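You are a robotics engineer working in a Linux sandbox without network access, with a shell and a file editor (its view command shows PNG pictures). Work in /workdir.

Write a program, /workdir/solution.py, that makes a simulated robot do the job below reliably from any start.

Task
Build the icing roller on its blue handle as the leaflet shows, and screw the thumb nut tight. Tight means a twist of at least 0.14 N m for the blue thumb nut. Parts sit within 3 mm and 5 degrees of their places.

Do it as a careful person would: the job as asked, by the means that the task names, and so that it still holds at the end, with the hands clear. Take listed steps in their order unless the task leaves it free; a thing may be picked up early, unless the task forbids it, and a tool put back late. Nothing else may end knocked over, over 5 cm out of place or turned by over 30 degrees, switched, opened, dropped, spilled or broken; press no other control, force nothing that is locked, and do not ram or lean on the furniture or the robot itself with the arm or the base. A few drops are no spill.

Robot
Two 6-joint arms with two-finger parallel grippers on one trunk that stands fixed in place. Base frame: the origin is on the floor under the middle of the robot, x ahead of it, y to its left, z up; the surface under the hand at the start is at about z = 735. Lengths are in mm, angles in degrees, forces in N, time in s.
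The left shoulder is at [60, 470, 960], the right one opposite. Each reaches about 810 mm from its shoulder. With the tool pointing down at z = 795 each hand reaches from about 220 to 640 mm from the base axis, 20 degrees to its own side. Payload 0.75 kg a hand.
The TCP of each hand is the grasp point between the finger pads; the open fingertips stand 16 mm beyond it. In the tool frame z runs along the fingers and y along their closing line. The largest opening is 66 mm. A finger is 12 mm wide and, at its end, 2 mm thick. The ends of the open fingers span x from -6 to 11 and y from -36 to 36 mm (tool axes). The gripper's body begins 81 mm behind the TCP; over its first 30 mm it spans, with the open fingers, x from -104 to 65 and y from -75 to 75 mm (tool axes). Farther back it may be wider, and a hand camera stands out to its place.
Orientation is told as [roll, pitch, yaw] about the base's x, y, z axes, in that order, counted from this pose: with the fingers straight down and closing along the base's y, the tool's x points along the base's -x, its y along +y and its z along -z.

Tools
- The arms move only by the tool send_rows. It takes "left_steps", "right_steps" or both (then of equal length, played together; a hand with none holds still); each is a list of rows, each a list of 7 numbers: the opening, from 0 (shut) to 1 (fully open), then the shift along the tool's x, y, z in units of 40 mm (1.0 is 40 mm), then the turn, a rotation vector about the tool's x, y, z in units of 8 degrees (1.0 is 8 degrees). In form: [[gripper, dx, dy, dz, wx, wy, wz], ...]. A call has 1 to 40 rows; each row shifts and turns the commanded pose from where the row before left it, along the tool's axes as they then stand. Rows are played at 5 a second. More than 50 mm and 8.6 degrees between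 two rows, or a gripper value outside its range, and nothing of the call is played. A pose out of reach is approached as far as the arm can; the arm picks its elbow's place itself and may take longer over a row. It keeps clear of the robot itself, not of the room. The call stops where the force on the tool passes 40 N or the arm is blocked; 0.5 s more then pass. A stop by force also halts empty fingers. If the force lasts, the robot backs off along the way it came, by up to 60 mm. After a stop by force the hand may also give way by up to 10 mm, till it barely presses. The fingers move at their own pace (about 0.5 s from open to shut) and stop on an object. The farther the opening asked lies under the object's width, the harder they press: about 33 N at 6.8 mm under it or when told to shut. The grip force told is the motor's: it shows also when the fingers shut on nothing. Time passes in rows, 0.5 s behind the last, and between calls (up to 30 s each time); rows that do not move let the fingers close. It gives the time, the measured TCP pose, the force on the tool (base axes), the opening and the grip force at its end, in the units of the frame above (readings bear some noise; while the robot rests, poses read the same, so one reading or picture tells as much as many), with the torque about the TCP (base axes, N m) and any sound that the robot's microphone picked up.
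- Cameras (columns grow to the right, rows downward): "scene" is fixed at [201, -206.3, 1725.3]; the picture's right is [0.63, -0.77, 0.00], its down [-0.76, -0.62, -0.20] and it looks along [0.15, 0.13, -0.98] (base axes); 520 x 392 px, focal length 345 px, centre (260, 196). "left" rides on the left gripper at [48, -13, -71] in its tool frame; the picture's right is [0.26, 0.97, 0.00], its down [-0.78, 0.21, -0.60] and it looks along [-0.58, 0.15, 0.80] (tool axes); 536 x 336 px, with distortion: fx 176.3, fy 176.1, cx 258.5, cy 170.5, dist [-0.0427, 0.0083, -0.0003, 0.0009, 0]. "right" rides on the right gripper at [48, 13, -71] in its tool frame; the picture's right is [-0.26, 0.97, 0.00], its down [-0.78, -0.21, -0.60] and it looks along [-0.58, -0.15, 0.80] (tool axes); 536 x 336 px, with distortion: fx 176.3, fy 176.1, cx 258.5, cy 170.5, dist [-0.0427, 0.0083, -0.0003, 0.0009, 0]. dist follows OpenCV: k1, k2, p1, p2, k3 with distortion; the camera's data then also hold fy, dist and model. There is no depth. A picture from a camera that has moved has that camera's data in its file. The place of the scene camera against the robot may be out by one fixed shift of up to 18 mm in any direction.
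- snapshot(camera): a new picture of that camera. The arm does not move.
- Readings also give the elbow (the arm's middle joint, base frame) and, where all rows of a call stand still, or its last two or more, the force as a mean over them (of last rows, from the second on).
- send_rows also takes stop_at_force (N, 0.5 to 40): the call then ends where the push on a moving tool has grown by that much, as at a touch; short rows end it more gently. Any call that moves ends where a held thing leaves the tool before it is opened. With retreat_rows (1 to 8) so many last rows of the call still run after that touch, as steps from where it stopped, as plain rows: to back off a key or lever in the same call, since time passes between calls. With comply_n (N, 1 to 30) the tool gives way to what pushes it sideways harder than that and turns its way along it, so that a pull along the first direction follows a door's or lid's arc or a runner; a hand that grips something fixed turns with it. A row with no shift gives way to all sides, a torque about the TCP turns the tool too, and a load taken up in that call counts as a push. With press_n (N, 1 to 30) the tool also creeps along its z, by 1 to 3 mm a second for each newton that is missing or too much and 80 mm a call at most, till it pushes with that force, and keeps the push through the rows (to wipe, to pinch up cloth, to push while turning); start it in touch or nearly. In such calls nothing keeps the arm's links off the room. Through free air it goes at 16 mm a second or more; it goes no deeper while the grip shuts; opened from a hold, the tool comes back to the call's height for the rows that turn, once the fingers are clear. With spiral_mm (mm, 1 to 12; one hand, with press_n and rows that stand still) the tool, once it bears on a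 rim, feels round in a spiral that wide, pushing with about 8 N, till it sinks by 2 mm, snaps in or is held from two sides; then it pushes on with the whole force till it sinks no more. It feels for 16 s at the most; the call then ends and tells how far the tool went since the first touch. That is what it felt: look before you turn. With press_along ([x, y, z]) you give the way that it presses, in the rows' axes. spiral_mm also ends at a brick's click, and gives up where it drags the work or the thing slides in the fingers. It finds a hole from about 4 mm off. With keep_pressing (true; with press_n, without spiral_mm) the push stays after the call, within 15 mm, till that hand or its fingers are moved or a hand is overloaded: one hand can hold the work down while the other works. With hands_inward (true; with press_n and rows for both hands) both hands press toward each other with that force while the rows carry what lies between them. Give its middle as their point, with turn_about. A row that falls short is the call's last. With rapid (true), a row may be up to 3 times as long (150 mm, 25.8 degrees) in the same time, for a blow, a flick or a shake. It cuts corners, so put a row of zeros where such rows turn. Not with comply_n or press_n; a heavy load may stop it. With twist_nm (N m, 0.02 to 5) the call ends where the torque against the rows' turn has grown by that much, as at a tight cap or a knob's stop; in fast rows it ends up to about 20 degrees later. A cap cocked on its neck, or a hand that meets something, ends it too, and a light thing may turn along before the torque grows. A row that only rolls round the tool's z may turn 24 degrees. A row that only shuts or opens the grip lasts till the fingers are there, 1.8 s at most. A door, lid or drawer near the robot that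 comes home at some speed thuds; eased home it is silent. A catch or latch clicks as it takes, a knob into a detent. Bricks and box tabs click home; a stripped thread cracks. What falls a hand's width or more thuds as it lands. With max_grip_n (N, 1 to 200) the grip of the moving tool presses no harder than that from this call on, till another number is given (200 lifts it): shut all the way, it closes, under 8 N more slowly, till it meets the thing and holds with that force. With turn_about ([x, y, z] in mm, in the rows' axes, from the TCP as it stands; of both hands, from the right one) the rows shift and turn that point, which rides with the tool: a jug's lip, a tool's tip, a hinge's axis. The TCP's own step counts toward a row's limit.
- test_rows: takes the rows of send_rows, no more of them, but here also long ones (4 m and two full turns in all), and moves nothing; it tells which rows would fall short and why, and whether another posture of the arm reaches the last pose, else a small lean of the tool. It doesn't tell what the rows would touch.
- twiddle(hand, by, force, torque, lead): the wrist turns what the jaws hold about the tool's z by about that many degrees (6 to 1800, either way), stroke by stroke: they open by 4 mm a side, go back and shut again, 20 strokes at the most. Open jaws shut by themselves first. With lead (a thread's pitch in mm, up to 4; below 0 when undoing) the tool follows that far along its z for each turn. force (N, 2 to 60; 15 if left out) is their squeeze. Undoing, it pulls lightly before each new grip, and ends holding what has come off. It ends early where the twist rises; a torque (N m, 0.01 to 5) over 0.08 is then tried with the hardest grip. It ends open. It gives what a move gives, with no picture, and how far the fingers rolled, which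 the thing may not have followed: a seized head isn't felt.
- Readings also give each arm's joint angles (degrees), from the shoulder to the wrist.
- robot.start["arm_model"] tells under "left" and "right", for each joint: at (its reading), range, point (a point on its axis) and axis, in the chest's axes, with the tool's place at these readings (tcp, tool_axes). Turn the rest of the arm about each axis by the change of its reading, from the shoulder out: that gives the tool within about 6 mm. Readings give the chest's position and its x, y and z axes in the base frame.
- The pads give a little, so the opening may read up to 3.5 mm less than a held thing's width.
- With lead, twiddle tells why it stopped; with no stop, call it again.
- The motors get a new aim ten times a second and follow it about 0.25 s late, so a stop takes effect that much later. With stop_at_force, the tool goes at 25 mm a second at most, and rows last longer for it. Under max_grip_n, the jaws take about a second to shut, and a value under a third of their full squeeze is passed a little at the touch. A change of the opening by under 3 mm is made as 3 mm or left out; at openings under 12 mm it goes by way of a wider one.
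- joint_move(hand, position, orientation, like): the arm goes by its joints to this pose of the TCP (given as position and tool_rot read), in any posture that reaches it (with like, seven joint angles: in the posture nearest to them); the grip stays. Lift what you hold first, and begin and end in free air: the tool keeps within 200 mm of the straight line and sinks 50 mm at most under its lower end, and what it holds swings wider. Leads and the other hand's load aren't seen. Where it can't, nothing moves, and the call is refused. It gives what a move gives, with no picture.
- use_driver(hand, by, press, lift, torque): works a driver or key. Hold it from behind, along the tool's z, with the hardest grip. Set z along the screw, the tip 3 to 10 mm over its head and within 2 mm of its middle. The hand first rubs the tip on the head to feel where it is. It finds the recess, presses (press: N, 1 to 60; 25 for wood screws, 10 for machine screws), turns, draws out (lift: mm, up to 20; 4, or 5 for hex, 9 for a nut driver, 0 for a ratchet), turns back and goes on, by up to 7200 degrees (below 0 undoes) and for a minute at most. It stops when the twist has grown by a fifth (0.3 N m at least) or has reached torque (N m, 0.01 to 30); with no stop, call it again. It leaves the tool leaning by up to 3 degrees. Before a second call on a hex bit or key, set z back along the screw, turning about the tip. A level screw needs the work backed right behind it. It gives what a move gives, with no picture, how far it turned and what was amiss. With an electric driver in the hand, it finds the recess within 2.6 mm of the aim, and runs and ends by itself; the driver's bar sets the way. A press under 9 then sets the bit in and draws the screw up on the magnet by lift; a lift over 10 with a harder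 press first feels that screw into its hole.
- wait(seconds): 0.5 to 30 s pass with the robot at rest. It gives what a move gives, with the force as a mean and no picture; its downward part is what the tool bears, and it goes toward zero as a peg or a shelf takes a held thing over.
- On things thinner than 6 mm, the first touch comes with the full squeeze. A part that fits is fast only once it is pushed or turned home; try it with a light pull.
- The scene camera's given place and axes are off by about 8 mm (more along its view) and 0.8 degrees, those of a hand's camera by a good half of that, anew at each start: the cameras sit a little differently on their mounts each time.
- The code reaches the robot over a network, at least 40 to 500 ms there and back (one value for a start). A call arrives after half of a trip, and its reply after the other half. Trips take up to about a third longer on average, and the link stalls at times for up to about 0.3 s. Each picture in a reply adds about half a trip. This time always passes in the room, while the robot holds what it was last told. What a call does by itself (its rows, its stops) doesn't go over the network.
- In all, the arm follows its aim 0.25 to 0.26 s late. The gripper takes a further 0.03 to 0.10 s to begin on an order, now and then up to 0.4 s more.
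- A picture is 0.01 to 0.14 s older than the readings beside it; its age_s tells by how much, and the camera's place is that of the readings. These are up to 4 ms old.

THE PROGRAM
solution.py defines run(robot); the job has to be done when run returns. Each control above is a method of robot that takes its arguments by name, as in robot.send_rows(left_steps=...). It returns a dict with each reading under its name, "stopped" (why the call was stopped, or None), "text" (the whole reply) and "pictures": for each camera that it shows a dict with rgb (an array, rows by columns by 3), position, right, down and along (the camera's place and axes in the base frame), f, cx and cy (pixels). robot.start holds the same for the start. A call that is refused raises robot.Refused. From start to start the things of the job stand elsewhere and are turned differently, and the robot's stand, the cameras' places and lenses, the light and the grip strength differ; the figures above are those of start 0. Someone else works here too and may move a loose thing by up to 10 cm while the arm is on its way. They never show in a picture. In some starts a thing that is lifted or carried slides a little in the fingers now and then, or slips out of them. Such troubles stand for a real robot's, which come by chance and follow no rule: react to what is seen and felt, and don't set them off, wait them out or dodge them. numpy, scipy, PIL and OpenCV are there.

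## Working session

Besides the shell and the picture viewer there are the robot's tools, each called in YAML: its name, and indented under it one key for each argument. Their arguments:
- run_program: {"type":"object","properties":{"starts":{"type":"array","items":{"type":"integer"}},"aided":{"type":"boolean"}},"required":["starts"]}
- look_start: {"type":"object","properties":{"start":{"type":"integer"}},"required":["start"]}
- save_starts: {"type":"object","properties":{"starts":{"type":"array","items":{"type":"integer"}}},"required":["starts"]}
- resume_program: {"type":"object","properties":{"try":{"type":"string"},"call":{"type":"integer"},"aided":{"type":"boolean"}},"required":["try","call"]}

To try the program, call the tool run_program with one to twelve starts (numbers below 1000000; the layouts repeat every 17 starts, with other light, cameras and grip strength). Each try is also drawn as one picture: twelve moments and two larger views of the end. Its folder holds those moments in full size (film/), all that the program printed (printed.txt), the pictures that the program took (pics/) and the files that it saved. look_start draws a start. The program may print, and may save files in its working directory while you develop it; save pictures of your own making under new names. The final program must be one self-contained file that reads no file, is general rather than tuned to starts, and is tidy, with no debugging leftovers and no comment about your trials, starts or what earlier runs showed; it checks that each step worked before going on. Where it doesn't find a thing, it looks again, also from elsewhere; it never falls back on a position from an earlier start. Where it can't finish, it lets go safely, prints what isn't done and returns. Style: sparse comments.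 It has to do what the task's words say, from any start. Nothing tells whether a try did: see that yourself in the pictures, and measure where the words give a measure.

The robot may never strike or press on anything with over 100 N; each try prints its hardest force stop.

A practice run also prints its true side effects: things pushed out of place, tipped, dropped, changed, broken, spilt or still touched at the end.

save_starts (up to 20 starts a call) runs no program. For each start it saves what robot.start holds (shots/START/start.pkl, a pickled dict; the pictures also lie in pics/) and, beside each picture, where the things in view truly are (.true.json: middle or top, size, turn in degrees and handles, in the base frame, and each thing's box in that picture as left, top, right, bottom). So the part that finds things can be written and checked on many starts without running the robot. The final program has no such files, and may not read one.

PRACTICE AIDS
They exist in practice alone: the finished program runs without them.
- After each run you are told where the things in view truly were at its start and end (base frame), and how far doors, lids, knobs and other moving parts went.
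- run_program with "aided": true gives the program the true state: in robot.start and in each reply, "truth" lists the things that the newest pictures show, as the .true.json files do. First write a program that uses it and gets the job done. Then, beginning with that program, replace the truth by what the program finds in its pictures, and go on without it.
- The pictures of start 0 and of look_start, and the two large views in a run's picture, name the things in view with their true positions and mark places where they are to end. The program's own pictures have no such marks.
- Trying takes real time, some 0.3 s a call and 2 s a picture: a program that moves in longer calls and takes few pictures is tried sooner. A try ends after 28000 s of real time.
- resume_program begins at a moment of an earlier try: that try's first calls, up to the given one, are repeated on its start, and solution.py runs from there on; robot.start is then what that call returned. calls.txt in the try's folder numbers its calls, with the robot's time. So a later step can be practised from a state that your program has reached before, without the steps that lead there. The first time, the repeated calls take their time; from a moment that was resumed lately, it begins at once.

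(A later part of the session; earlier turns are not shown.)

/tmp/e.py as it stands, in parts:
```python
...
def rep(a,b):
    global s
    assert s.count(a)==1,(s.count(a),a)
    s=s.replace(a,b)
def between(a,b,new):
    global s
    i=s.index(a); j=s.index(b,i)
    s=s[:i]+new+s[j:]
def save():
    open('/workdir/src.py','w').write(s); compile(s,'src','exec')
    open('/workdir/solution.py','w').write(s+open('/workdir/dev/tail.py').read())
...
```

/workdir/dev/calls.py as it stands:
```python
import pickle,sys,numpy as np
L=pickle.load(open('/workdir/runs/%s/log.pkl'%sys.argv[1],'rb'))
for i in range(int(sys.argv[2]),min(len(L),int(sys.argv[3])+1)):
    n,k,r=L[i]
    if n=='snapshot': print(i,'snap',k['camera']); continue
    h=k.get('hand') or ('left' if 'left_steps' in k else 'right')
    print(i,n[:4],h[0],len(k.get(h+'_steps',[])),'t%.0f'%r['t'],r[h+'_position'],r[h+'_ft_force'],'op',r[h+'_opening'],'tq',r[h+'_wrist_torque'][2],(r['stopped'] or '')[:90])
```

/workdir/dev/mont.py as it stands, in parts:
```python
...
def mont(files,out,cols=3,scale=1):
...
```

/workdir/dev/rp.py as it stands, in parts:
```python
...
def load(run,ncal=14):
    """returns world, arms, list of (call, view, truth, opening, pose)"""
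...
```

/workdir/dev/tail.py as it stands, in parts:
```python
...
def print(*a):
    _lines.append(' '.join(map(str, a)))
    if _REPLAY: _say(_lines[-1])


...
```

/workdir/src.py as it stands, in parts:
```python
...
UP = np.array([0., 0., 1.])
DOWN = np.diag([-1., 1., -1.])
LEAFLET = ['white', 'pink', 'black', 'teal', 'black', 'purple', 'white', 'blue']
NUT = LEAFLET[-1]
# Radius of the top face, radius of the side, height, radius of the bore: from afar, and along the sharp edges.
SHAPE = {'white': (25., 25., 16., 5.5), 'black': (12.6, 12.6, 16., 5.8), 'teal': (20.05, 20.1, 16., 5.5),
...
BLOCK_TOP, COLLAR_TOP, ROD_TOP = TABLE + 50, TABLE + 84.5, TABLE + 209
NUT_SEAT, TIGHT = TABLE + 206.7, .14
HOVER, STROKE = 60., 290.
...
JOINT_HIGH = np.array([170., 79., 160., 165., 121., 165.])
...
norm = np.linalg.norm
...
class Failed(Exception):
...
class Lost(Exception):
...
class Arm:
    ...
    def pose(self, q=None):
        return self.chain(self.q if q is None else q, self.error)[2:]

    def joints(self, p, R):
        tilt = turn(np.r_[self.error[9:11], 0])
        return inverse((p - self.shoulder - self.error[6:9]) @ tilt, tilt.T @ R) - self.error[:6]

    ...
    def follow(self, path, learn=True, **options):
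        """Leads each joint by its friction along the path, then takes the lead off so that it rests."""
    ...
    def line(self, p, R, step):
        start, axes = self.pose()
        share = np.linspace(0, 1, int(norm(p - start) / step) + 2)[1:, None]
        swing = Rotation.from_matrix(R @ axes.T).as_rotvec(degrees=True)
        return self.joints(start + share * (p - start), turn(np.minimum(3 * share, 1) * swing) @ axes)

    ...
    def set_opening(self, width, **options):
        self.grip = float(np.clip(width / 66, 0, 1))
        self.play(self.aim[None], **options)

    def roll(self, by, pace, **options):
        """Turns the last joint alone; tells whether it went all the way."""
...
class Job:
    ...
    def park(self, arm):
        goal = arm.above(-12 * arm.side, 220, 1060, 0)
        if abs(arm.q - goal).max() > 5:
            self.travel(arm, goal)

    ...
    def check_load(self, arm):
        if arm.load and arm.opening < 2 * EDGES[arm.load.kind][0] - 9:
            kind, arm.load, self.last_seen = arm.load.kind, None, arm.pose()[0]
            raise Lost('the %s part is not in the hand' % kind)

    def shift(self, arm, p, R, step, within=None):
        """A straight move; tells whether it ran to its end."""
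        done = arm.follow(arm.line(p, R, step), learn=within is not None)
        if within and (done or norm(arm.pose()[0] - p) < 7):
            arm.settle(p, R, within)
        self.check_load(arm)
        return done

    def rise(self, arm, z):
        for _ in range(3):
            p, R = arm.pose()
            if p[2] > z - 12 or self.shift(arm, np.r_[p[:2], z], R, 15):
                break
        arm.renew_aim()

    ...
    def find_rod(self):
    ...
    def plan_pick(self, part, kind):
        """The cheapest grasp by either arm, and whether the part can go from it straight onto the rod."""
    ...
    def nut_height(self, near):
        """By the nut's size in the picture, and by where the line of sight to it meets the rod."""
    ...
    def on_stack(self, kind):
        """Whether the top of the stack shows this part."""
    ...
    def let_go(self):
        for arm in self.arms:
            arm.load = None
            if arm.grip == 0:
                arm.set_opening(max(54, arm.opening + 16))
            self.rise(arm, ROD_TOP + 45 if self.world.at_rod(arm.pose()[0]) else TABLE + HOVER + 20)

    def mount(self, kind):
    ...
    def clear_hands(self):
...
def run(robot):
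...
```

```bash
cd /workdir; sed -n 850,1264p src.py
```

```text
            if other is not arm and abs(other.q[0]) > 16 and self.world.views:
                self.park(other)
        for attempt in range(4):
            ways = [self.detours(arm, end) for end in (arm.q, goal)]
            paths = [arm.sweep(*a, *b, goal) for a in ways[0][-2 if attempt % 2 else 0:] for b in ways[1]]
            best, least = None, np.inf
            for path in sorted(paths, key=len):
                if len(path) * arm.pace < least:
                    cost = len(path) * arm.pace + self.hazard(arm, path, skip)
                    best, least = (path, cost) if cost < least else (best, least)
            arrived = arm.follow(best)
            arm.renew_aim()
            self.check_load(arm)
            if arrived:
                return
            arm.pace = max(.7 * arm.pace, .3)
        raise Failed('the %s arm is blocked on its way' % arm.name)

    def detours(self, arm, end):
        p = forward(end)[2]
        radius, z = norm(p[:2]), p[2] + arm.shoulder[2]
        spots = [(min(radius, 510), max(z, 1010)), (min(radius, 560), max(z, 900)), (300, max(z, 900)), (300, 1030)]
        vias = [arm.above(end[0], r, h, roll) for r, h in spots for roll in (end[5], end[5] / 3)]
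        return [()] + [(q,) for q in vias if arm.reaches(q)]

    def hazard(self, arm, path, skip):
        path = np.vstack([arm.q, path])
        path = np.insert(path, range(1, len(path)), (path[1:] + path[:-1]) / 2, axis=0)
        gap, dip = self.world.clearance(arm, path, skip, max(arm.opening, 66 * arm.grip))
        ramp = 3 * arm.pace * np.arange(len(path)) - 2
        wanted = np.minimum(30, np.minimum(gap[0] + ramp, gap[-1] + ramp[::-1]))
        low = TABLE + 70 - arm.pose(path)[0][:, 2]
        return 3 * np.maximum(wanted - gap, 0).max() + .3 * dip.max() + np.maximum(low[1:-1], 0).max(initial=0)

    def check_load(self, arm):
        if arm.load and arm.opening < 2 * EDGES[arm.load.kind][0] - 9:
            kind, arm.load, self.last_seen = arm.load.kind, None, arm.pose()[0]
            raise Lost('the %s part is not in the hand' % kind)

    def shift(self, arm, p, R, step, within=None):
        """A straight move; tells whether it ran to its end."""
        done = arm.follow(arm.line(p, R, step), learn=within is not None)
        if within and (done or norm(arm.pose()[0] - p) < 7):
            arm.settle(p, R, within)
        self.check_load(arm)
        return done

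    def rise(self, arm, z):
        for _ in range(3):
            p, R = arm.pose()
            if p[2] > z - 12 or self.shift(arm, np.r_[p[:2], z], R, 15):
                break
        arm.renew_aim()

    def survey(self, extra_roll):
        self.look_scene()
        middle = np.mean([part.top for part in self.world.parts()] or [self.last_seen], axis=0)
        for arm, stations in zip(sorted(self.arms, key=lambda arm: norm(arm.shoulder - middle)), STATIONS):
            for azimuth, radius, z, roll in stations:
                self.travel(arm, arm.above(-arm.side * azimuth, radius, z, -arm.side * (roll + extra_roll)))
                self.look(arm)

    def over_rod(self, roll, height=45.):
        arm = self.builder
        q = arm.joints(np.r_[self.world.rod.top[:2], ROD_TOP + height], DOWN)
        p, R = arm.pose(np.r_[q[:5], roll])
        self.travel(arm, arm.joints(p + 10 * R[:, 0], R))

    def find_rod(self):
        world = self.world
        for extra_roll in (0, -30, 25, -50):
            self.survey(extra_roll)
            collar = world.find_handle()
            if collar is None:
                continue
            self.builder = min(self.arms, key=lambda arm: norm(arm.shoulder - collar))
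            if any(arm.known < 3 for arm in ([self.builder] if extra_roll else self.arms)):
                continue
            rod = world.rod = Thing('collar', collar)
            world.things.append(rod)
            world.map_table()
            for roll in (-100, -35, 35, 100):
                self.over_rod(roll)
                view = self.look(self.builder)
                for reach in (10, 3):
                    middle, _, share = trace_ring(view, 'collar', rod.top - 1.5 * UP, np.eye(3), (reach, reach, 5, .1),
                                                  world.rod_mask(view, COLLAR_TOP))
                    if share > .7:
                        rod.top = view.meet(middle, COLLAR_TOP - 1.5) + 1.5 * UP
                if share > .7:
                    rod.sights.append(Sight(view, 'collar', middle + 1.5 * UP, .2, .02))
                    world.adjust(6, 3)
            if len(rod.sights) >= 3:
                world.things = [t for t in world.things if t is rod or not all(map(world.is_handle, t.sights))]
                return world.map_table()
            world.things.remove(rod)
            world.rod = None
        raise Failed('the handle was not found')

    def search(self, kind):
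        """Looks over the table for a part, beginning where one was last lost or missed."""
        self.look_scene()
        spots = np.mgrid[260:600:110., -440:441:110., 960:961].reshape(3, -1).T
        for spot in sorted(spots, key=lambda spot: norm(spot - self.last_seen)):
            for arm in sorted(self.arms, key=lambda arm: norm(arm.shoulder - spot) - 80 * (arm is self.builder)):
                poses = self.grasps(arm, spot, [0], [0], None, 66.)
                if poses:
                    arm.grip = 1.
                    self.travel(arm, arm.joints(*poses[0][1:3]))
                    self.look(arm)
                    break
            if self.world.candidates(kind):
                return
        raise Failed('no %s part was found' % kind)

    def grasps(self, arm, middle, leans, heights, skip, opening, cants=(0,), held=None):
        """Tool poses round a part's middle, the best first, each as cost, place, axes and lean."""
        yaw, lean, cant = [a.ravel() for a in np.meshgrid(np.arange(0, 360, 10.), leans, cants)]
        R = spin(2, yaw) @ DOWN @ spin(0, cant) @ spin(1, lean)
        rise = 6 * abs(np.sin(np.radians(lean))) + opening / 2 * abs(np.sin(np.radians(cant)))
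        p = middle - R @ [1.5, 0, 12] + np.outer(rise, UP) if held is None else middle - R @ held
        q = arm.joints(p + np.reshape(heights, (-1, 1, 1)) * UP, R[None])
        ok = np.flatnonzero(arm.reaches(q).all(0))
        if not len(ok):
            return []
        gap, dip = self.world.clearance(arm, q[:, ok], skip, opening)
        gap, dip = gap.min(0), dip.max(0)
        strain = np.maximum(24 - q[:, ok, 2].min(0), 0) + np.maximum(25 - q[:, ok, 4].min(0), 0)
        cost = abs(lean[ok]) + 4 * abs(cant[ok]) + 2.5 * np.maximum(22 - gap, 0) + .5 * dip + .05 * abs(q[0, ok, 5]) + strain
        return [(c, p[i], R[i], lean[i]) for c, g, i in sorted(zip(cost, gap, ok)) if g > 3]

    @staticmethod
    def jaws(kind):
        return min(66., 2 * EDGES[kind][1] + 24)

    def plan_pick(self, part, kind):
        """The cheapest grasp by either arm, and whether the part can go from it straight onto the rod."""
        plans = []
        for leans, cants in ((np.arange(-40, 41, 4), (0, -4, 4)), (np.arange(-60, 61, 3), (0, -6, 6, -12, 12))):
            for arm in self.arms:
                for cost, p, R, lean in self.grasps(arm, part.top - 8 * UP, leans, [0, HOVER / 2, HOVER], part,
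                                                    self.jaws(kind), cants):
                    direct = arm is self.builder and abs(lean) <= self.most_lean(kind) and abs(R[2, 1]) < .08
                    plans.append((cost + 45 * (not direct), arm, p, R, direct))
            if plans:
                return min(plans, key=lambda plan: plan[0])
        return None

    @staticmethod
    def most_lean(kind):
        return 3.5 if kind == NUT else 33

    def fetch(self, kind):
        """Ends with the part in the builder's hand."""
        for _ in range(12):
            if not self.world.candidates(kind):
                self.search(kind)
            parts = self.world.candidates(kind)
            sure = [part for part in parts if part.weight() > min(1.5, .9 * parts[0].weight())]
            plans = [(self.plan_pick(part, kind), part) for part in sure[:LEAFLET[self.world.stacked:].count(kind)]]
            plans = [(plan, part) for plan, part in plans if plan]
            if not plans:
                parts[0].gone, self.last_seen = True, parts[0].top
                continue
            # Of two like parts the more awkward goes first, while the stack is low.
            (_, arm, p, R, direct), part = max(plans, key=lambda entry: entry[0][0])
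            if self.pick(arm, part, kind, p, R):
                if direct:
                    return
                self.put_down(arm)
        raise Failed('the %s part could not be picked up' % kind)

    @staticmethod
    def lying(view, kind, middle):
        """The middle of a part that lies flat near a place, or None."""
        found, _, share = trace_ring(view, kind, middle, np.eye(3), (8, 8, 5, .1))
        face = found + UP * EDGES[kind][2] / 2 + circle(.82 * EDGES[kind][0])
        right_size = abs(found[2] - middle[2]) < .06 * (view.p[2] - middle[2]) and view.shows(view.wood, face).mean() < .15
        if share > .45 and right_size and view.shows(view.masks[HUE.get(kind, kind)], face).mean() > .3:
            return view.meet(found, middle[2])
        return None

    def pick(self, arm, part, kind, p, R):
        planned = part.top - UP * EDGES[kind][2] / 2
        self.last_seen, arm.grip = planned, self.jaws(kind) / 66
        self.travel(arm, arm.joints(p + HOVER * UP, R), part)
        view = self.look(arm)
        middle = self.lying(view, kind, part.top - UP * EDGES[kind][2] / 2)
        if middle is None or part.gone:
            part.gone = True
            return False
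        p = p + middle - planned
        self.shift(arm, p, R, 12, 1.2)
        found = self.lying(self.picture(arm), kind, middle)
        if found is None or norm(found - arm.pose()[0] - middle + p) > 4:
            self.rise(arm, p[2] + HOVER)
            self.look(arm)
            return False
        arm.set_opening(0)
        part.gone = True
        arm.load = Load(kind, found, *arm.pose())
        if abs(arm.opening - 2 * EDGES[kind][1]) > 5:
            self.release(arm, p[2] + HOVER)
            return False
        self.rise(arm, p[2] + HOVER)
        return True

    def free_spot(self, arm):
        """A place for the load from which the builder can take it well, and the tool's axes there."""
        world, load = self.world, arm.load
        world.map_table()
        spots = np.mgrid[240:521:20., -300:301:20., 0:1].reshape(3, -1).T + UP * load.origin[0][2]
        room = 5 * cv2.distanceTransform(world.bare.astype(np.uint8), cv2.DIST_L2, 5)[world.cell(spots)]
        for x, y, radius, top in world.cylinders():
            room = np.minimum(room, norm(spots[:, :2] - [x, y], axis=1) - radius - .25 * (top - TABLE))
        plans, jaws = [], self.jaws(load.kind)
        for i in np.argsort(-np.minimum(room, 60) + .02 * norm(spots - [340, 0, TABLE], axis=1)):
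            if room[i] > EDGES[load.kind][1] + 8 and len(plans) < 25:
                here = self.grasps(arm, spots[i], [load.lean], [3, HOVER], None, jaws, held=load.middle)
                leans = [lean for lean in (0, -12, -24) if -lean <= self.most_lean(load.kind)]
                again = here and self.grasps(self.builder, spots[i], leans, [0, HOVER], None, jaws)
                if again:
                    plans.append((here[0][0] + again[0][0] - min(room[i], 60), spots[i], here[0][2]))
        return min(plans, key=lambda plan: plan[0])[1:] if plans else load.origin

    def put_down(self, arm):
        load = arm.load
        spot, R = self.free_spot(arm)
        self.travel(arm, arm.joints(spot - R @ load.middle + HOVER * UP, R))
        lean = load.lean
        load.measure(self.picture(arm), arm)
        R = R @ spin(1, np.clip(load.lean - lean, -10, 10))
        p = spot - R @ load.middle + .5 * UP
        self.shift(arm, p, R, 10, 1.2)
        self.release(arm, p[2] + HOVER)
        self.last_seen = spot
        view = self.look(arm)
        middle = self.lying(view, load.kind, spot)
        if middle is not None:
            self.world.expect(view, load.kind, middle + UP * EDGES[load.kind][2] / 2)

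    def release(self, arm, z):
        kind, arm.load = arm.load.kind, None
        arm.set_opening(self.jaws(kind))
        self.rise(arm, z)

    def line_up(self, offset, roll=None):
        """Brings the load just over the rod's tip; gives the pose at which it would touch."""
        arm, world = self.builder, self.world
        load = arm.load
        middle = np.r_[world.rod.top[:2] + offset, ROD_TOP + EDGES[load.kind][2] / 2]
        depth = min(85, ROD_TOP - world.stack_top)
        poses = self.grasps(arm, middle, [load.lean], [25, -depth], world.rod, arm.opening, held=load.middle)
        if not poses:
            return None
        _, p, R, lean = poses[0] if roll is None else min(poses, key=lambda pose: abs(arm.joints(*pose[1:3])[5] - roll))
        if norm(arm.pose()[0] - p) > 15:
            self.travel(arm, arm.joints(p + 22 * UP, R))
        for _ in range(4):
            before = load.middle
            seen = load.measure(self.picture(arm), arm)
            if not seen or abs(load.lean) > (4 if load.kind == NUT else 42) or not 3 < load.middle[2] < 21:
                return None
            R, lean = R @ spin(1, load.lean - lean), load.lean
            p = middle - R @ load.middle
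            if norm(load.middle - before) < 1 and norm(arm.pose()[0] - p - 5 * UP) < 3:
                break
            self.shift(arm, p + 5 * UP, R, 7, .7)
        return p, R

    def thread(self):
        """Lowers the held ring over the rod and lets it slide onto the stack."""
        arm = self.builder
        deepest = min(85, ROD_TOP - self.world.stack_top - 1)
        for offset in OFFSETS:
            pose = self.line_up(offset)
            if pose is None:
                break
            (p, R), behind = pose, 0.
            for depth in [d for d in (1, 3.5, 6, 9, 14, 20, 26, 50) if d < deepest - 2] + [deepest]:
                done = self.shift(arm, p - depth * UP, R, 3 if depth < 30 else 6)
                sunk = p[2] - arm.pose()[0][2]
                if not done or depth - sunk > (5 if behind > 4 else 9):
                    break
                behind = depth - sunk
            if sunk > min(deepest - 7, 30):
                return self.release(arm, ROD_TOP + 40)
            self.shift(arm, p + 6 * UP, R, 5)
            arm.renew_aim()
        self.rise(arm, ROD_TOP + 50)
        self.put_down(arm)

    def start_nut(self):
        """Sets the nut on the rod's tip and gives it a first turn; it is let go only if it has sunk."""
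        arm = self.builder
        for offset in OFFSETS:
            pose = self.line_up(offset, -STROKE / 2)
            if pose is None:
                break
            (p, R), start = pose, arm.q[5]
            for depth in (0, 2.5, 4.5):
                self.shift(arm, p - depth * UP, R, 3)
            turned = arm.roll(STROKE / 2 - start, 8, twist_nm=.2)
            here, axes = arm.pose()
            self.shift(arm, np.r_[here[:2], p[2] - 5.5], axes, 3)
            arm.load.measure(self.picture(arm), arm)
            here, axes = arm.pose()
            if turned and (here + axes @ arm.load.middle)[2] < ROD_TOP + EDGES[NUT][2] / 2 - 2.2:
                return self.release(arm, ROD_TOP + 45)
            arm.roll(start - 10 - arm.q[5], 8)
            self.shift(arm, p + 7 * UP, R, 4)
            arm.renew_aim()
        self.rise(arm, ROD_TOP + 50)
        self.put_down(arm)

    def nut_height(self, near):
        """By the nut's size in the picture, and by where the line of sight to it meets the rod."""
        view = self.picture(self.builder)
        middle, _, share = trace_ring(view, NUT, near, np.eye(3), (5, 5, 7, .1))
        if share < .4:
            raise Failed('the thumb nut is not seen on the rod')
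        ray = middle - view.p
        crossing = view.p + ray * ((near - view.p)[:2] @ ray[:2]) / (ray[:2] @ ray[:2])
        return (middle[2] + 2 * crossing[2]) / 3

    def tighten(self):
        """Screws the nut down stroke by stroke; gives the twist that it bore at its seat."""
        arm = self.builder
        self.over_rod(-STROKE / 2)
        middle = np.r_[self.world.rod.top[:2], NUT_SEAT + 6]
        for _ in range(16):
            middle[2] = self.nut_height(middle)
            q = arm.joints(middle + 13 * UP, DOWN)
            self.shift(arm, *arm.pose(np.r_[q[:5], -STROKE / 2]), 8, .9)
            arm.set_opening(0, max_grip_n=30)
            if not 24 < arm.opening < 34:
                raise Failed('the thumb nut is not between the fingers')
            twist = 0.
            if not arm.roll(STROKE, 10 if middle[2] > NUT_SEAT + 3.2 else 4, twist_nm=.2):
                for _ in range(min(20, int(JOINT_HIGH[5] - arm.q[5]))):
                    arm.roll(1, 2)
                    twist = arm.twist
                    if twist > 2 * TIGHT:
                        break
            arm.set_opening(48)
            if twist > 2 * TIGHT and self.nut_height(middle) < NUT_SEAT + 3.5:
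                self.rise(arm, ROD_TOP + 60)
                return twist
            arm.roll(-STROKE / 2 - arm.q[5], 22)
        raise Failed('the thumb nut is not tight')

    def on_stack(self, kind):
        """Whether the top of the stack shows this part."""
        arm, world = self.builder, self.world
        arm.grip = 1.
        self.over_rod(-STROKE / 2 if kind == NUT else np.clip(arm.q[5], -100, 100))
        view = self.look(arm)
        top = world.stack_top + 16
        face = np.r_[world.rod.top[:2], top] + circle(.78 * EDGES[kind][0])
        shown = view.shows(world.rod_mask(view, top), face) < .5
        return view.shows(view.masks[HUE.get(kind, kind)], face)[shown].mean() > .7

    def let_go(self):
        for arm in self.arms:
            arm.load = None
            if arm.grip == 0:
                arm.set_opening(max(54, arm.opening + 16))
            self.rise(arm, ROD_TOP + 45 if self.world.at_rod(arm.pose()[0]) else TABLE + HOVER + 20)

    def mount(self, kind):
        for _ in range(6):
            try:
                self.fetch(kind)
                self.start_nut() if kind == NUT else self.thread()
            except Lost as trouble:
                print('Starting this part again:', trouble)
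                self.let_go()
            if self.on_stack(kind):
                return
        raise Failed('the %s part could not be put on the rod' % kind)

    def build(self):
        for arm in self.arms:
            self.park(arm)
        self.find_rod()
        for kind in LEAFLET:
            self.mount(kind)
            self.world.stacked += 1
        twist = self.tighten()
        print('The roller is built; the thumb nut bore %.2f N m.' % twist)

    def clear_hands(self):
        for arm in self.arms:
            if arm.load:
                try:
                    self.rise(arm, ROD_TOP + 50 if self.world.at_rod(arm.pose()[0]) else TABLE + HOVER)
                    self.put_down(arm)
                except (Failed, Lost) as trouble:
                    print(trouble)
        self.let_go()
        for arm in self.arms:
            self.park(arm)


def run(robot):
    job = Job(robot)
    try:
        job.build()
    except (Failed, robot.Refused) as trouble:
        left = ['%s part not mounted' % kind for kind in LEAFLET[job.world.stacked:]] + ['thumb nut not tightened']
        print('Not done (%s): %s.' % (trouble, ', '.join(left)))
    try:
        job.clear_hands()
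    except (Failed, robot.Refused) as trouble:
        print('The hands could not be drawn clear:', trouble)
```

```bash
cd /workdir; cat dev/inject.py; echo ----; sed -n '/line_up (2.2, 2.2) held \[ 1.8  0.2 12.2\]/,$p' runs/018_start26/trace.txt | head -40; python dev/calls.py runs/018_start26 238 256
```

```text
# ---- fault injection (dev only) ----
_start = int(_os.getcwd().split('start')[-1]) if not _REPLAY else 0
if _start in (26, 27, 28):
    OFFSETS[0] = {26: (2.2, 2.2), 27: (-4.5, 0), 28: (1, -6.5)}[_start]
else:
    _follow, _drops = Arm.follow, {29: {'white': .3, 'teal': .55, 'blue': .4}, 30: {'pink': .9, 'black': .5}, 38: {'black': .2, 'purple': .75, 'blue': .95}}.get(_start, {})

    def follow(self, path, *a, **k):
        if self.load and self.load.kind in _drops and len(path) > 9:
            n = int(len(path) * _drops.pop(self.load.kind))
            _follow(self, path[:n + 1], *a, **k)
            print('  DROP at', self.pose()[0])
            self.set_opening(self.opening + 8)
            self.grip = 0.
            return _follow(self, path[min(n + 1, len(path) - 1):], *a, **k)
        return _follow(self, path, *a, **k)
    Arm.follow = follow
----
 240 t 477 line_up (2.2, 2.2) held [ 1.8  0.2 12.2] lean -0.1 op 28.6 [ 0.4 -0.4  5.2] true off [2. 3. 5.]
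  [call 247 send_rows] stopped in row 11 (right hand): the held thing left the tool; the commanded pose is now the measured one
Starting this part again: the blue part is not in the hand
 254 t 521 on_stack blue True
 256 t 523 nut_height 950.0 tq 0.01 q6 -146
 263 t 541 nut_height 948.6 tq 0.02 q6 -145
 269 t 557 nut_height 947.3 tq -0.04 q6 -145
 277 t 575 nut_height 946.8 tq -0.02 q6 -145
 283 t 592 nut_height 945.6 tq -0.07 q6 -145
 289 t 608 nut_height 944.5 tq -0.04 q6 -145
 296 t 633 nut_height 943.3 tq -0.03 q6 -145
 304 t 660 nut_height 942.4 tq 0.03 q6 -145
 314 t 678 nut_height 941.8 tq 0.00 q6 -67
The roller is built; the thumb nut bore 0.44 N m.Traceback (most recent call last):
  File "/workdir/dev/calls.py", line 2, in <module>
    L=pickle.load(open('/workdir/runs/%s/log.pkl'%sys.argv[1],'rb'))
                  ~~~~^^^^^^^^^^^^^^^^^^^^^^^^^^^^^^^^^^^^^^^^^^^^^
FileNotFoundError: [Errno 2] No such file or directory: '/workdir/runs/runs/018_start26/log.pkl'
```

```bash
cd /workdir; ls runs/018_start26; tail -12 runs/018_start26/printed.txt
```

```text
calls.txt
film
film.png
log.pkl
pics
printed.txt
solution.py
trace.txt
The roller is built; the thumb nut bore 0.44 N m. | cpu 51 s
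```

```bash
cd /workdir; python dev/calls.py 018_start26 238 256; sed -n '240,256p' runs/018_start26/calls.txt | cut -c1-200; ls runs/018_start26/pics | tail -30
```

```text
238 send r 5 t476 [390.5, -193.0, 968.9] [3.6, 3.1, -0.7] op 28.6 tq 0.03 
239 send r 3 t477 [390.6, -194.5, 968.8] [1.0, 2.6, -0.7] op 28.6 tq 0.02 
240 snap right
241 send r 4 t480 [390.3, -194.7, 964.8] [0.8, 0.2, 0.0] op 28.6 tq 0.05 
242 send r 4 t481 [391.7, -193.4, 964.9] [8.1, 6.2, 5.9] op 28.6 tq 0.0 
243 send r 4 t483 [391.0, -194.1, 964.8] [-2.8, -1.8, 0.8] op 28.6 tq 0.0 
244 send r 38 t491 [391.0, -195.1, 964.2] [0.7, 0.7, 2.9] op 28.6 tq 0.06 
245 send r 5 t493 [391.1, -195.3, 961.3] [0.8, 0.8, 2.4] op 28.6 tq 0.01 
246 snap right
247 send r 39 t497 [377.6, -183.6, 961.2] [-4.8, -2.1, 0.2] op 0.0 tq -0.02 stopped in row 11 (right hand): the held thing left the tool; the commanded pose is now th
248 send r 40 t506 [380.8, -187.6, 975.5] [-8.1, -5.7, -7.7] op 0.0 tq -0.03 
249 send r 40 t515 [386.2, -188.3, 978.7] [-13.0, -11.0, -4.1] op 0.0 tq 0.03 
250 send r 5 t517 [391.7, -194.6, 982.1] [-2.4, -0.9, -5.0] op 0.0 tq 0.01 
251 send r 1 t518 [392.3, -193.8, 982.7] [6.1, 5.1, 0.7] op 54.2 tq -0.02 
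252 join r 0 t519 [392.3, -193.8, 982.8] [1.1, 1.4, -1.5] op 54.2 tq 0.04 
253 send r 4 t521 [397.6, -196.2, 990.8] [-6.2, -4.5, -4.1] op 65.9 tq 0.01 
254 snap right
255 send r 3 t523 [398.5, -195.5, 989.8] [-5.0, -2.6, -3.7] op 65.9 tq 0.01 
256 snap right
240 477.6 s snapshot
241 479.8 s send_rows
242 481.4 s send_rows
243 483.0 s send_rows
244 491.4 s send_rows
245 493.2 s send_rows
246 493.5 s snapshot
247 497.3 s send_rows
248 506.2 s send_rows
249 515.0 s send_rows
250 516.8 s send_rows
251 518.2 s send_rows
252 519.2 s joint_move
253 520.9 s send_rows
254 521.2 s snapshot
255 523.4 s send_rows
256 523.7 s snapshot
270_right.json
270_right.png
272_right.json
272_right.png
276_right.json
276_right.png
280_right.json
280_right.png
286_right.json
286_right.png
295_right.json
295_right.png
297_right.json
297_right.png
305_right.json
305_right.png
311_right.json
311_right.png
320_right.json
320_right.png
326_right.json
326_right.png
333_right.json
333_right.png
340_right.json
340_right.png
349_right.json
349_right.png
360_right.json
360_right.png
```

```bash
cd /workdir; cat dev/calls.py; python - <<'E'
import pickle,numpy as np
L=pickle.load(open('runs/018_start26/log.pkl','rb'))
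print(type(L),len(L)); 
for i in range(243,251):
    e=L[i]
    print(i,e[0] if isinstance(e,(tuple,list)) else e.keys())
    a=e[1]; r=e[2]
    for k,v in a.items():
        if k.endswith('steps'): print('   ',k,len(v),np.round(v[0],3),np.round(v[-1],3))
        else: print('   ',k,v)
    print('   ',r.get('right_joint angles'),r.get('right_position'),r.get('right_tool_rot'),r.get('right_grasp_force'), r.get('stopped'))
E
```

```text
import pickle,sys,numpy as np
L=pickle.load(open('/workdir/runs/%s/log.pkl'%sys.argv[1],'rb'))
for i in range(int(sys.argv[2]),min(len(L),int(sys.argv[3])+1)):
    n,k,r=L[i]
    if n=='snapshot': print(i,'snap',k['camera']); continue
    h=k.get('hand') or ('left' if 'left_steps' in k else 'right')
    print(i,n[:4],h[0],len(k.get(h+'_steps',[])),'t%.0f'%r['t'],r[h+'_position'],r[h+'_ft_force'],'op',r[h+'_opening'],'tq',r[h+'_wrist_torque'][2],(r['stopped'] or '')[:90])
<class 'list'> 318
243 send_rows
    right_steps 4 [ 0.     0.046 -0.031  0.121 -0.063 -0.077  0.018] [ 0.     0.051 -0.001 -0.259  0.105  0.129  0.003]
    [39.8, 14.7, 0.0, 89.0, -0.1, 74.7, -140.6] [391.0, -194.1, 964.8] [-1.0, 1.3, -179.6] 28.0 None
244 send_rows
    right_steps 38 [0.    0.    0.    0.    0.    0.    0.992] [0. 0. 0. 0. 0. 0. 0.]
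    twist_nm 0.2
    [39.8, 14.7, 0.0, 89.1, -0.3, 74.7, 144.5] [391.0, -195.1, 964.2] [1.1, 1.1, -104.7] 28.1 None
245 send_rows
    right_steps 5 [ 0.    -0.054  0.001  0.181  0.033 -0.089 -0.064] [ 0.     0.035  0.026 -0.259 -0.097  0.135  0.001]
    [39.7, 14.6, 0.0, 89.7, -0.2, 73.8, 144.3] [391.1, -195.3, 961.3] [1.2, 1.4, -104.6] 28.0 None
246 snapshot
    camera right
    None None None None None
247 send_rows
    right_steps 39 [ 0.     0.     0.     0.     0.     0.    -0.997] [0. 0. 0. 0. 0. 0. 0.]
    [41.4, 14.6, 0.0, 89.8, 1.5, 74.5, 63.2] [377.6, -183.6, 961.2] [1.6, 0.8, -22.3] 21.9 stopped in row 11 (right hand): the held thing left the tool; the commanded pose is now the measured one
248 send_rows
    right_steps 40 [ 0.    -0.003  0.    -0.032 -0.019 -0.016  0.736] [ 0.    -0.002 -0.     0.004  0.004  0.002 -0.58 ]
    [41.2, 12.8, 0.0, 89.6, 0.3, 74.9, 46.5] [380.8, -187.6, 975.5] [2.2, -1.7, -5.4] 21.6 None
249 send_rows
    right_steps 40 [ 0.    -0.002 -0.     0.004  0.004  0.002 -0.58 ] [ 0.     0.002  0.     0.004 -0.004 -0.003 -0.58 ]
    [40.9, 13.7, 0.0, 87.6, -0.2, 76.4, -139.3] [386.2, -188.3, 978.7] [-1.3, 1.8, -179.9] 22.1 None
250 send_rows
    right_steps 5 [ 0.     0.063  0.054 -0.047 -0.001  0.001  0.   ] [ 0.    -0.048  0.003 -0.142  0.06   0.081 -0.005]
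    [39.7, 13.7, 0.0, 86.9, -0.2, 77.2, -140.5] [391.7, -194.6, 982.1] [-1.3, 1.7, -179.7] 22.1 None
```

```bash
cd /workdir; ls runs/018_start26/pics | grep png | tr '\n' ' '; ls runs/018_start26/film; grep -n "" runs/018_start26/calls.txt | sed -n '236,250p'
```

```text
000_left.png 000_right.png 000_scene.png 006_scene.png 008_right.png 011_right.png 014_right.png 017_right.png 021_left.png 024_left.png 027_left.png 030_left.png 034_right.png 037_right.png 039_right.png 042_right.png 045_right.png 048_right.png 054_right.png 061_right.png 077_right.png 079_right.png 082_right.png 087_right.png 092_right.png 108_right.png 110_right.png 113_right.png 117_right.png 120_right.png 135_right.png 137_right.png 140_right.png 145_right.png 152_right.png 158_right.png 162_right.png 176_right.png 178_right.png 182_right.png 186_right.png 190_right.png 204_right.png 206_right.png 208_right.png 213_right.png 215_right.png 222_right.png 228_right.png 231_right.png 244_right.png 246_right.png 249_right.png 254_right.png 256_right.png 267_right.png 270_right.png 272_right.png 276_right.png 280_right.png 286_right.png 295_right.png 297_right.png 305_right.png 311_right.png 320_right.png 326_right.png 333_right.png 340_right.png 349_right.png 360_right.png 00_0s.png
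01_27s.png
02_53s.png
03_100s.png
04_132s.png
05_169s.png
06_211s.png
07_263s.png
08_325s.png
09_451s.png
10_570s.png
11_686s.png
236:236 473.2 s send_rows
237:237 473.5 s snapshot
238:238 475.8 s send_rows
239:239 477.2 s send_rows
240:240 477.6 s snapshot
241:241 479.8 s send_rows
242:242 481.4 s send_rows
243:243 483.0 s send_rows
244:244 491.4 s send_rows
245:245 493.2 s send_rows
246:246 493.5 s snapshot
247:247 497.3 s send_rows
248:248 506.2 s send_rows
249:249 515.0 s send_rows
250:250 516.8 s send_rows
```

```bash
cd /workdir; cat dev/mont.py | head -30; cat dev/tail.py
```

```text
import sys,cv2,numpy as np,os
def mont(files,out,cols=3,scale=1):
    ims=[]
    for f in files:
        im=cv2.imread(f) if isinstance(f,str) else f
        if scale!=1: im=cv2.resize(im,None,fx=scale,fy=scale,interpolation=cv2.INTER_CUBIC)
        if isinstance(f,str): cv2.putText(im,os.path.basename(f)[:-4],(3,15),0,0.5,(0,0,255),1)
        ims.append(im)
    H=max(i.shape[0] for i in ims);W=max(i.shape[1] for i in ims)
    rows=(len(ims)+cols-1)//cols
    o=np.zeros((rows*H,cols*W,3),np.uint8)
    for k,i in enumerate(ims): o[k//cols*H:k//cols*H+i.shape[0],k%cols*W:k%cols*W+i.shape[1]]=i
    cv2.imwrite(out,o)
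if __name__=='__main__':
    mont(sys.argv[3:],'/workdir/view/m.png',int(sys.argv[1]),float(sys.argv[2]))


# ---- dev tail ----
import pickle as _pickle, traceback as _tb, os as _os, time as _time
np.set_printoptions(precision=1, suppress=True, linewidth=170)
RESUME = None
_lines, _say = [], print


def print(*a):
    _lines.append(' '.join(map(str, a)))
    if _REPLAY: _say(_lines[-1])


_REPLAY = False
_add = World.add


def _slim(self, view):
    for old in self.views[-1:]:
        old.rgb = old.bluish = None; old.masks = {'white': old.masks['white']}
    return _add(self, view)


World.add = _slim


def _bare(r):
    return {**r, 'pictures': {c: {**p, 'rgb': None} for c, p in r.get('pictures', {}).items()}}


def _full(run, n, r):
    d = '/workdir/runs/%s/pics/' % run
    files = [f for f in sorted(_os.listdir(d), key=lambda f: int(f.split('_')[0])) if f.endswith('png') and not f.startswith('000')]
    return {**r, 'pictures': {c: {**p, 'rgb': cv2.imread(d + files[n])[..., ::-1].copy() if p['rgb'] is None else p['rgb']} for c, p in r.get('pictures', {}).items()}}


class Logged:
    def __init__(self, robot, past=None):
        self._r, self.Refused, self.past = robot, robot.Refused, past or []
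        self.start = past[0][2] if past else robot.start
        self.log, self.truth, self.t = [('start', None, dict(self.start))], self.start.get('truth'), 0

    def __getattr__(self, name):
        def call(**k):
            n = len(self.log)
            if n < len(self.past):
                assert self.past[n][0] == name, ('replay differs', n, name, self.past[n][0])
                r = _full(RESUME[0], sum(e[0] == 'snapshot' for e in self.log), self.past[n][2])
            else:
                r = getattr(self._r, name)(**k)
            self.log.append((name, k, r if RESUME else _bare(r)))
            self.truth, self.t = r.get('truth', self.truth), r.get('t', self.t)
            if [l for l in r.get('text', '').split('\n') if any(w in l for w in ('sound', 'heard', 'thud', 'crack', 'click'))]: print('  [call %d]' % n, r['text'].split('\n')[-3:])
            if (r.get('stopped') or 'out of reach' in r.get('text', '')) and 'twist_nm' not in k:
                print('  [call %d %s] %s' % (n, name, ' | '.join(l for l in r['text'].split('\n') if 'stopped' in l or 'reach' in l)[:230]))
            return r
        return call


def _trace(name, show):
    f = getattr(Job, name)

    def g(self, *a, **k):
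        r = f(self, *a, **k)
        print('%4d t%4.0f %s %s' % (len(self.robot.log) - 1, self.robot.t, name, show(self, r, *a)))
        return r
    setattr(Job, name, g)


def _true_off(j):
    T = j.robot.truth
    if not T: return ''
    H = [np.array(x['centre']) for x in T if 'handle' in x['name']]
    C = [np.array(x['centre']) for x in T if x['centre'][2] > 945 and ('ring' in x['name'] or 'spacer' in x['name'] or 'nut' in x['name'])]
    return 'true off %s' % (min(C, key=lambda c: norm(c - H[0])) - H[0] - [0, 0, 110]) if H and C else ''


def _ld(a): return '' if not a.load else 'held %s lean %.1f op %.1f' % (a.load.middle, a.load.lean, a.opening)


_trace('find_rod', lambda j, r: '%s %s res %s parts %s' % (j.builder.name, j.world.rod.top, np.array([s.residual for s in j.world.rod.sights]), ' '.join('%s%.0f' % (t.colour()[:3], t.weight()) for t in j.world.parts())))
_trace('search', lambda j, r, k: k)
_trace('pick', lambda j, r, arm, part, kind, p, R: '%s %s %s %s %s' % (kind, arm.name, part.top[:2], r, _ld(arm)))
_trace('put_down', lambda j, r, arm: j.last_seen)
_trace('line_up', lambda j, r, off, *a: '%s %s %s %s' % (off, _ld(j.builder), 'None' if r is None else j.builder.pose()[0] - r[0], _true_off(j)))
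_trace('nut_height', lambda j, r, m: '%.1f tq %.2f q6 %.0f' % (r, j.builder.twist, j.builder.q[5]))
_trace('on_stack', lambda j, r, k: '%s %s' % (k, r))
_run = run


def run(robot):
    past = _pickle.load(open('/workdir/runs/%s/log.pkl' % RESUME[0], 'rb'))[:RESUME[1] + 1] if RESUME else None
    r = Logged(robot, past)
    t = _time.process_time()
    try:
        _run(r)
    except Exception:
        print(_tb.format_exc()[-900:])
    if not _REPLAY:
        _pickle.dump(r.log, open('log.pkl', 'wb'))
        open('trace.txt', 'w').write('\n'.join(_lines) + '\n')
        _say(_lines[-1][-500:], '| cpu %.0f s' % (_time.process_time() - t))
```

```bash
cd /workdir; python - <<'E'
import pickle,os,subprocess
L=pickle.load(open('runs/018_start26/log.pkl','rb'))
d='runs/018_start26/pics/'
files=[f for f in sorted(os.listdir(d),key=lambda f:int(f.split('_')[0])) if f.endswith('png') and not f.startswith('000')]
sn=[i for i,e in enumerate(L) if e[0]=='snapshot']
m=dict(zip(sn,files))
print({k:m[k] for k in m if 236<k<262})
subprocess.run(['python','dev/mont.py','2','1.3']+[d+m[k] for k in (240,246,254,256)])
print(L[247][2]['text'][:1500])
E
```

```text
{237: '276_right.png', 240: '280_right.png', 246: '286_right.png', 254: '295_right.png', 256: '297_right.png'}
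t: 497.3
left_position: [274.6, 424.3, 1059.6]
left_tool_rot: [-0.1, -0.5, -11.9]
left_ft_force: [0.4, -0.6, -0.1]
left_wrist_torque: [0.01, -0.01, -0.03]
left_opening: 65.9
left_grasp_force: 0.0
left_joint angles: [11.9, -26.8, 0.0, 115.9, 0.1, 90.5, 0.0]
left_elbow: [-20.1, 486.9, 1255.1]
right_position: [377.6, -183.6, 961.2]
right_tool_rot: [1.6, 0.8, -22.3]
right_ft_force: [-4.8, -2.1, 0.2]
right_wrist_torque: [0.08, -0.28, -0.02]
right_opening: 0.0
right_grasp_force: 21.9
right_joint angles: [41.4, 14.6, 0.0, 89.8, 1.5, 74.5, 63.2]
right_elbow: [160.1, -381.8, 1235.0]
right joints allow a turn about the tool's z of: [110.0, -230.0]
chest position: [-0.2, -0.2, 960.2]
chest axes: [[1.0, 0.0, 0.0001], [0.0, 1.0, 0.0], [-0.0001, 0.0, 1.0]]
stopped in row 11 (right hand): the held thing left the tool; the commanded pose is now the measured one
```

View /workdir/view/m.png

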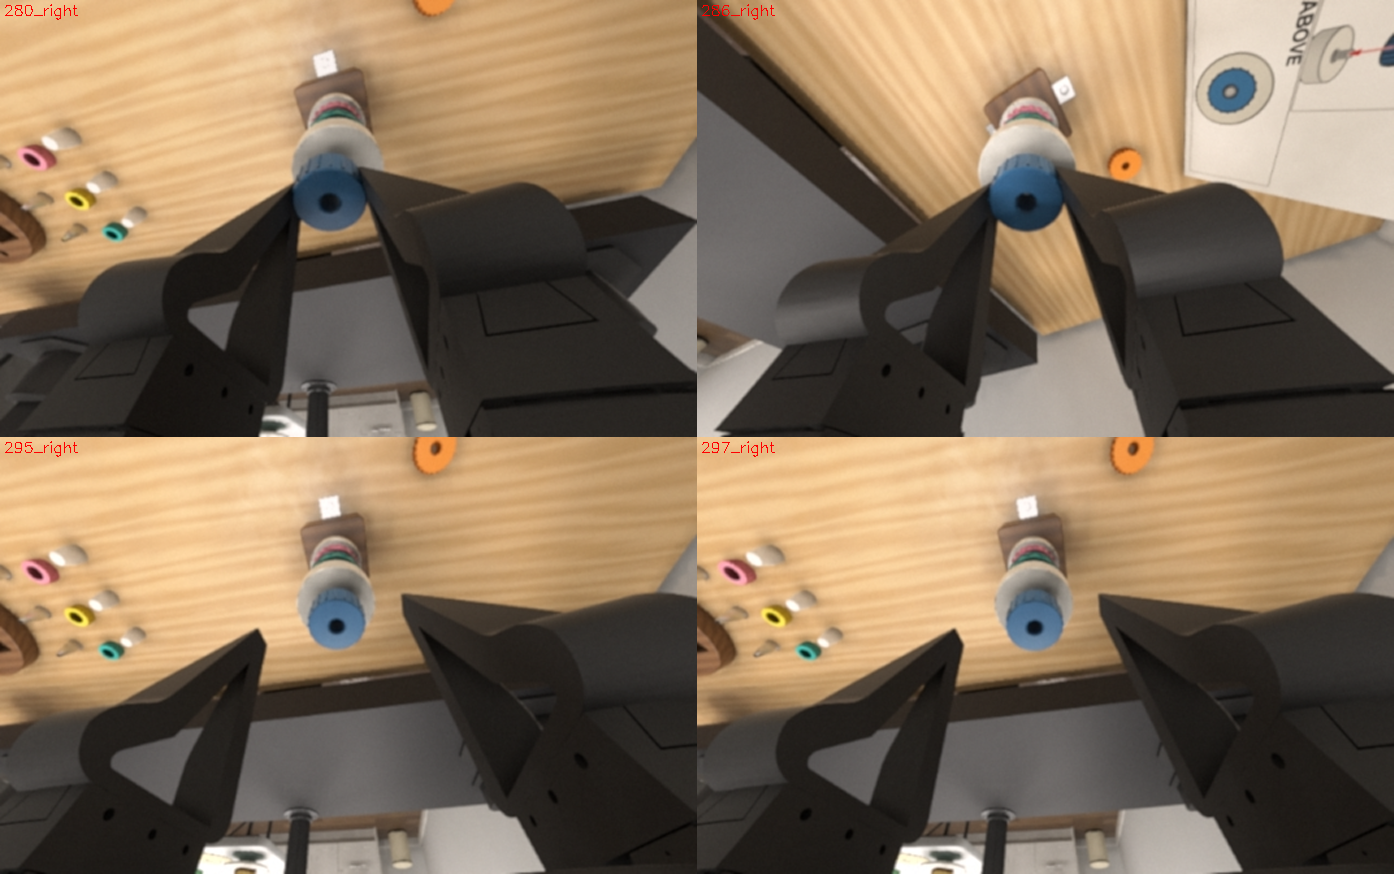

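```bash
cd /workdir; cat dev/ed.py; cp src.py dev/src_ctx4.py; cat dev/ed.py - > /tmp/e.py <<'E'
rep("""LEAFLET = ['white', 'pink', 'black', 'teal', 'black', 'purple', 'white', 'blue']
NUT = LEAFLET[-1]
""","""# The leaflet's order, from the handle up.
RINGS, NUT = ['white', 'pink', 'black', 'teal', 'black', 'purple', 'white'], 'blue'
""")
rep("""            plans = [(self.plan_pick(part, kind), part) for part in sure[:LEAFLET[self.world.stacked:].count(kind)]]
""","""            wanted = max(1, RINGS[self.world.stacked:].count(kind))
            plans = [(self.plan_pick(part, kind), part) for part in sure[:wanted]]
""")
rep("""        done = arm.follow(arm.line(p, R, step), learn=within is not None)
""","""        self.check_load(arm)
        done = arm.follow(arm.line(p, R, step), learn=within is not None)
""")
rep("""        if norm(arm.pose()[0] - p) > 15:
""","""        if norm(arm.pose()[0] - p) > 15 or abs(arm.joints(p, R)[5] - arm.q[5]) > 30:
""")
rep("""            self.shift(arm, p + 7 * UP, R, 4)
""","""            self.shift(arm, p + 7 * UP, arm.pose()[1], 4)
""")
rep("""            raise Failed('the thumb nut is not seen on the rod')
""","""            raise Lost('the thumb nut is not seen on the rod')
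""")
between("    def tighten(self):","    def on_stack(self, kind):",'''    def check_nut(self):
        if not 24 < self.builder.opening < 34:
            raise Lost('the thumb nut is not between the fingers')

    def tighten(self):
        """Screws the nut down stroke by stroke; gives the twist that it bore at its seat."""
        arm = self.builder
        middle = np.r_[self.world.rod.top[:2], NUT_SEAT + 6]
        for _ in range(14):
            middle[2] = self.nut_height(middle)
            q = arm.joints(middle + 13 * UP, DOWN)
            self.shift(arm, *arm.pose(np.r_[q[:5], -STROKE / 2]), 8, .9)
            arm.set_opening(0, max_grip_n=30)
            self.check_nut()
            twist = 0.
            if not arm.roll(STROKE, 10 if middle[2] > NUT_SEAT + 3.2 else 4, twist_nm=.2):
                for _ in range(min(20, int(JOINT_HIGH[5] - arm.q[5]))):
                    self.check_nut()
                    arm.roll(1, 2)
                    twist = arm.twist
                    if twist > 2 * TIGHT:
                        break
            self.check_nut()
            arm.set_opening(48)
            if twist > 2 * TIGHT and self.nut_height(middle) < NUT_SEAT + 3.5:
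                self.rise(arm, ROD_TOP + 60)
                return twist
            arm.roll(-STROKE / 2 - arm.q[5], 22)
        raise Lost('the thumb nut does not come tight')

''')
between("    def build(self):","    def clear_hands(self):",'''    def fasten(self):
        for attempt in range(4):
            if not attempt or not self.on_stack(NUT):
                self.mount(NUT)
            try:
                return self.tighten()
            except Lost as trouble:
                print('Taking the nut anew:', trouble)
                self.let_go()
        raise Failed('the thumb nut could not be tightened')

    def build(self):
        for arm in self.arms:
            self.park(arm)
        self.find_rod()
        for kind in RINGS:
            self.mount(kind)
            self.world.stacked += 1
        print('The roller is built; the thumb nut bore %.2f N m.' % self.fasten())

''')
rep("""        left = ['%s part not mounted' % kind for kind in LEAFLET[job.world.stacked:]] + ['thumb nut not tightened']
""","""        left = ['%s ring not mounted' % kind for kind in RINGS[job.world.stacked:]] + ['thumb nut not screwed tight']
""")
save()
E
python /tmp/e.py; grep -n LEAFLET src.py dev/tail.py; awk 'length>120{print FILENAME": "FNR": "length}' src.py; python -m pyflakes src.py 2>&1 | head
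```

```text
s=open('/workdir/src.py').read()
def rep(a,b):
    global s
    assert s.count(a)==1,(s.count(a),a)
    s=s.replace(a,b)
def between(a,b,new):
    global s
    i=s.index(a); j=s.index(b,i)
    s=s[:i]+new+s[j:]
def save():
    open('/workdir/src.py','w').write(s); compile(s,'src','exec')
    open('/workdir/solution.py','w').write(s+open('/workdir/dev/tail.py').read())
src.py: 142: 124
src.py: 468: 121
src.py: 626: 123
src.py: 979: 125
src.py: 1029: 123
python3.13: No module named pyflakes
```

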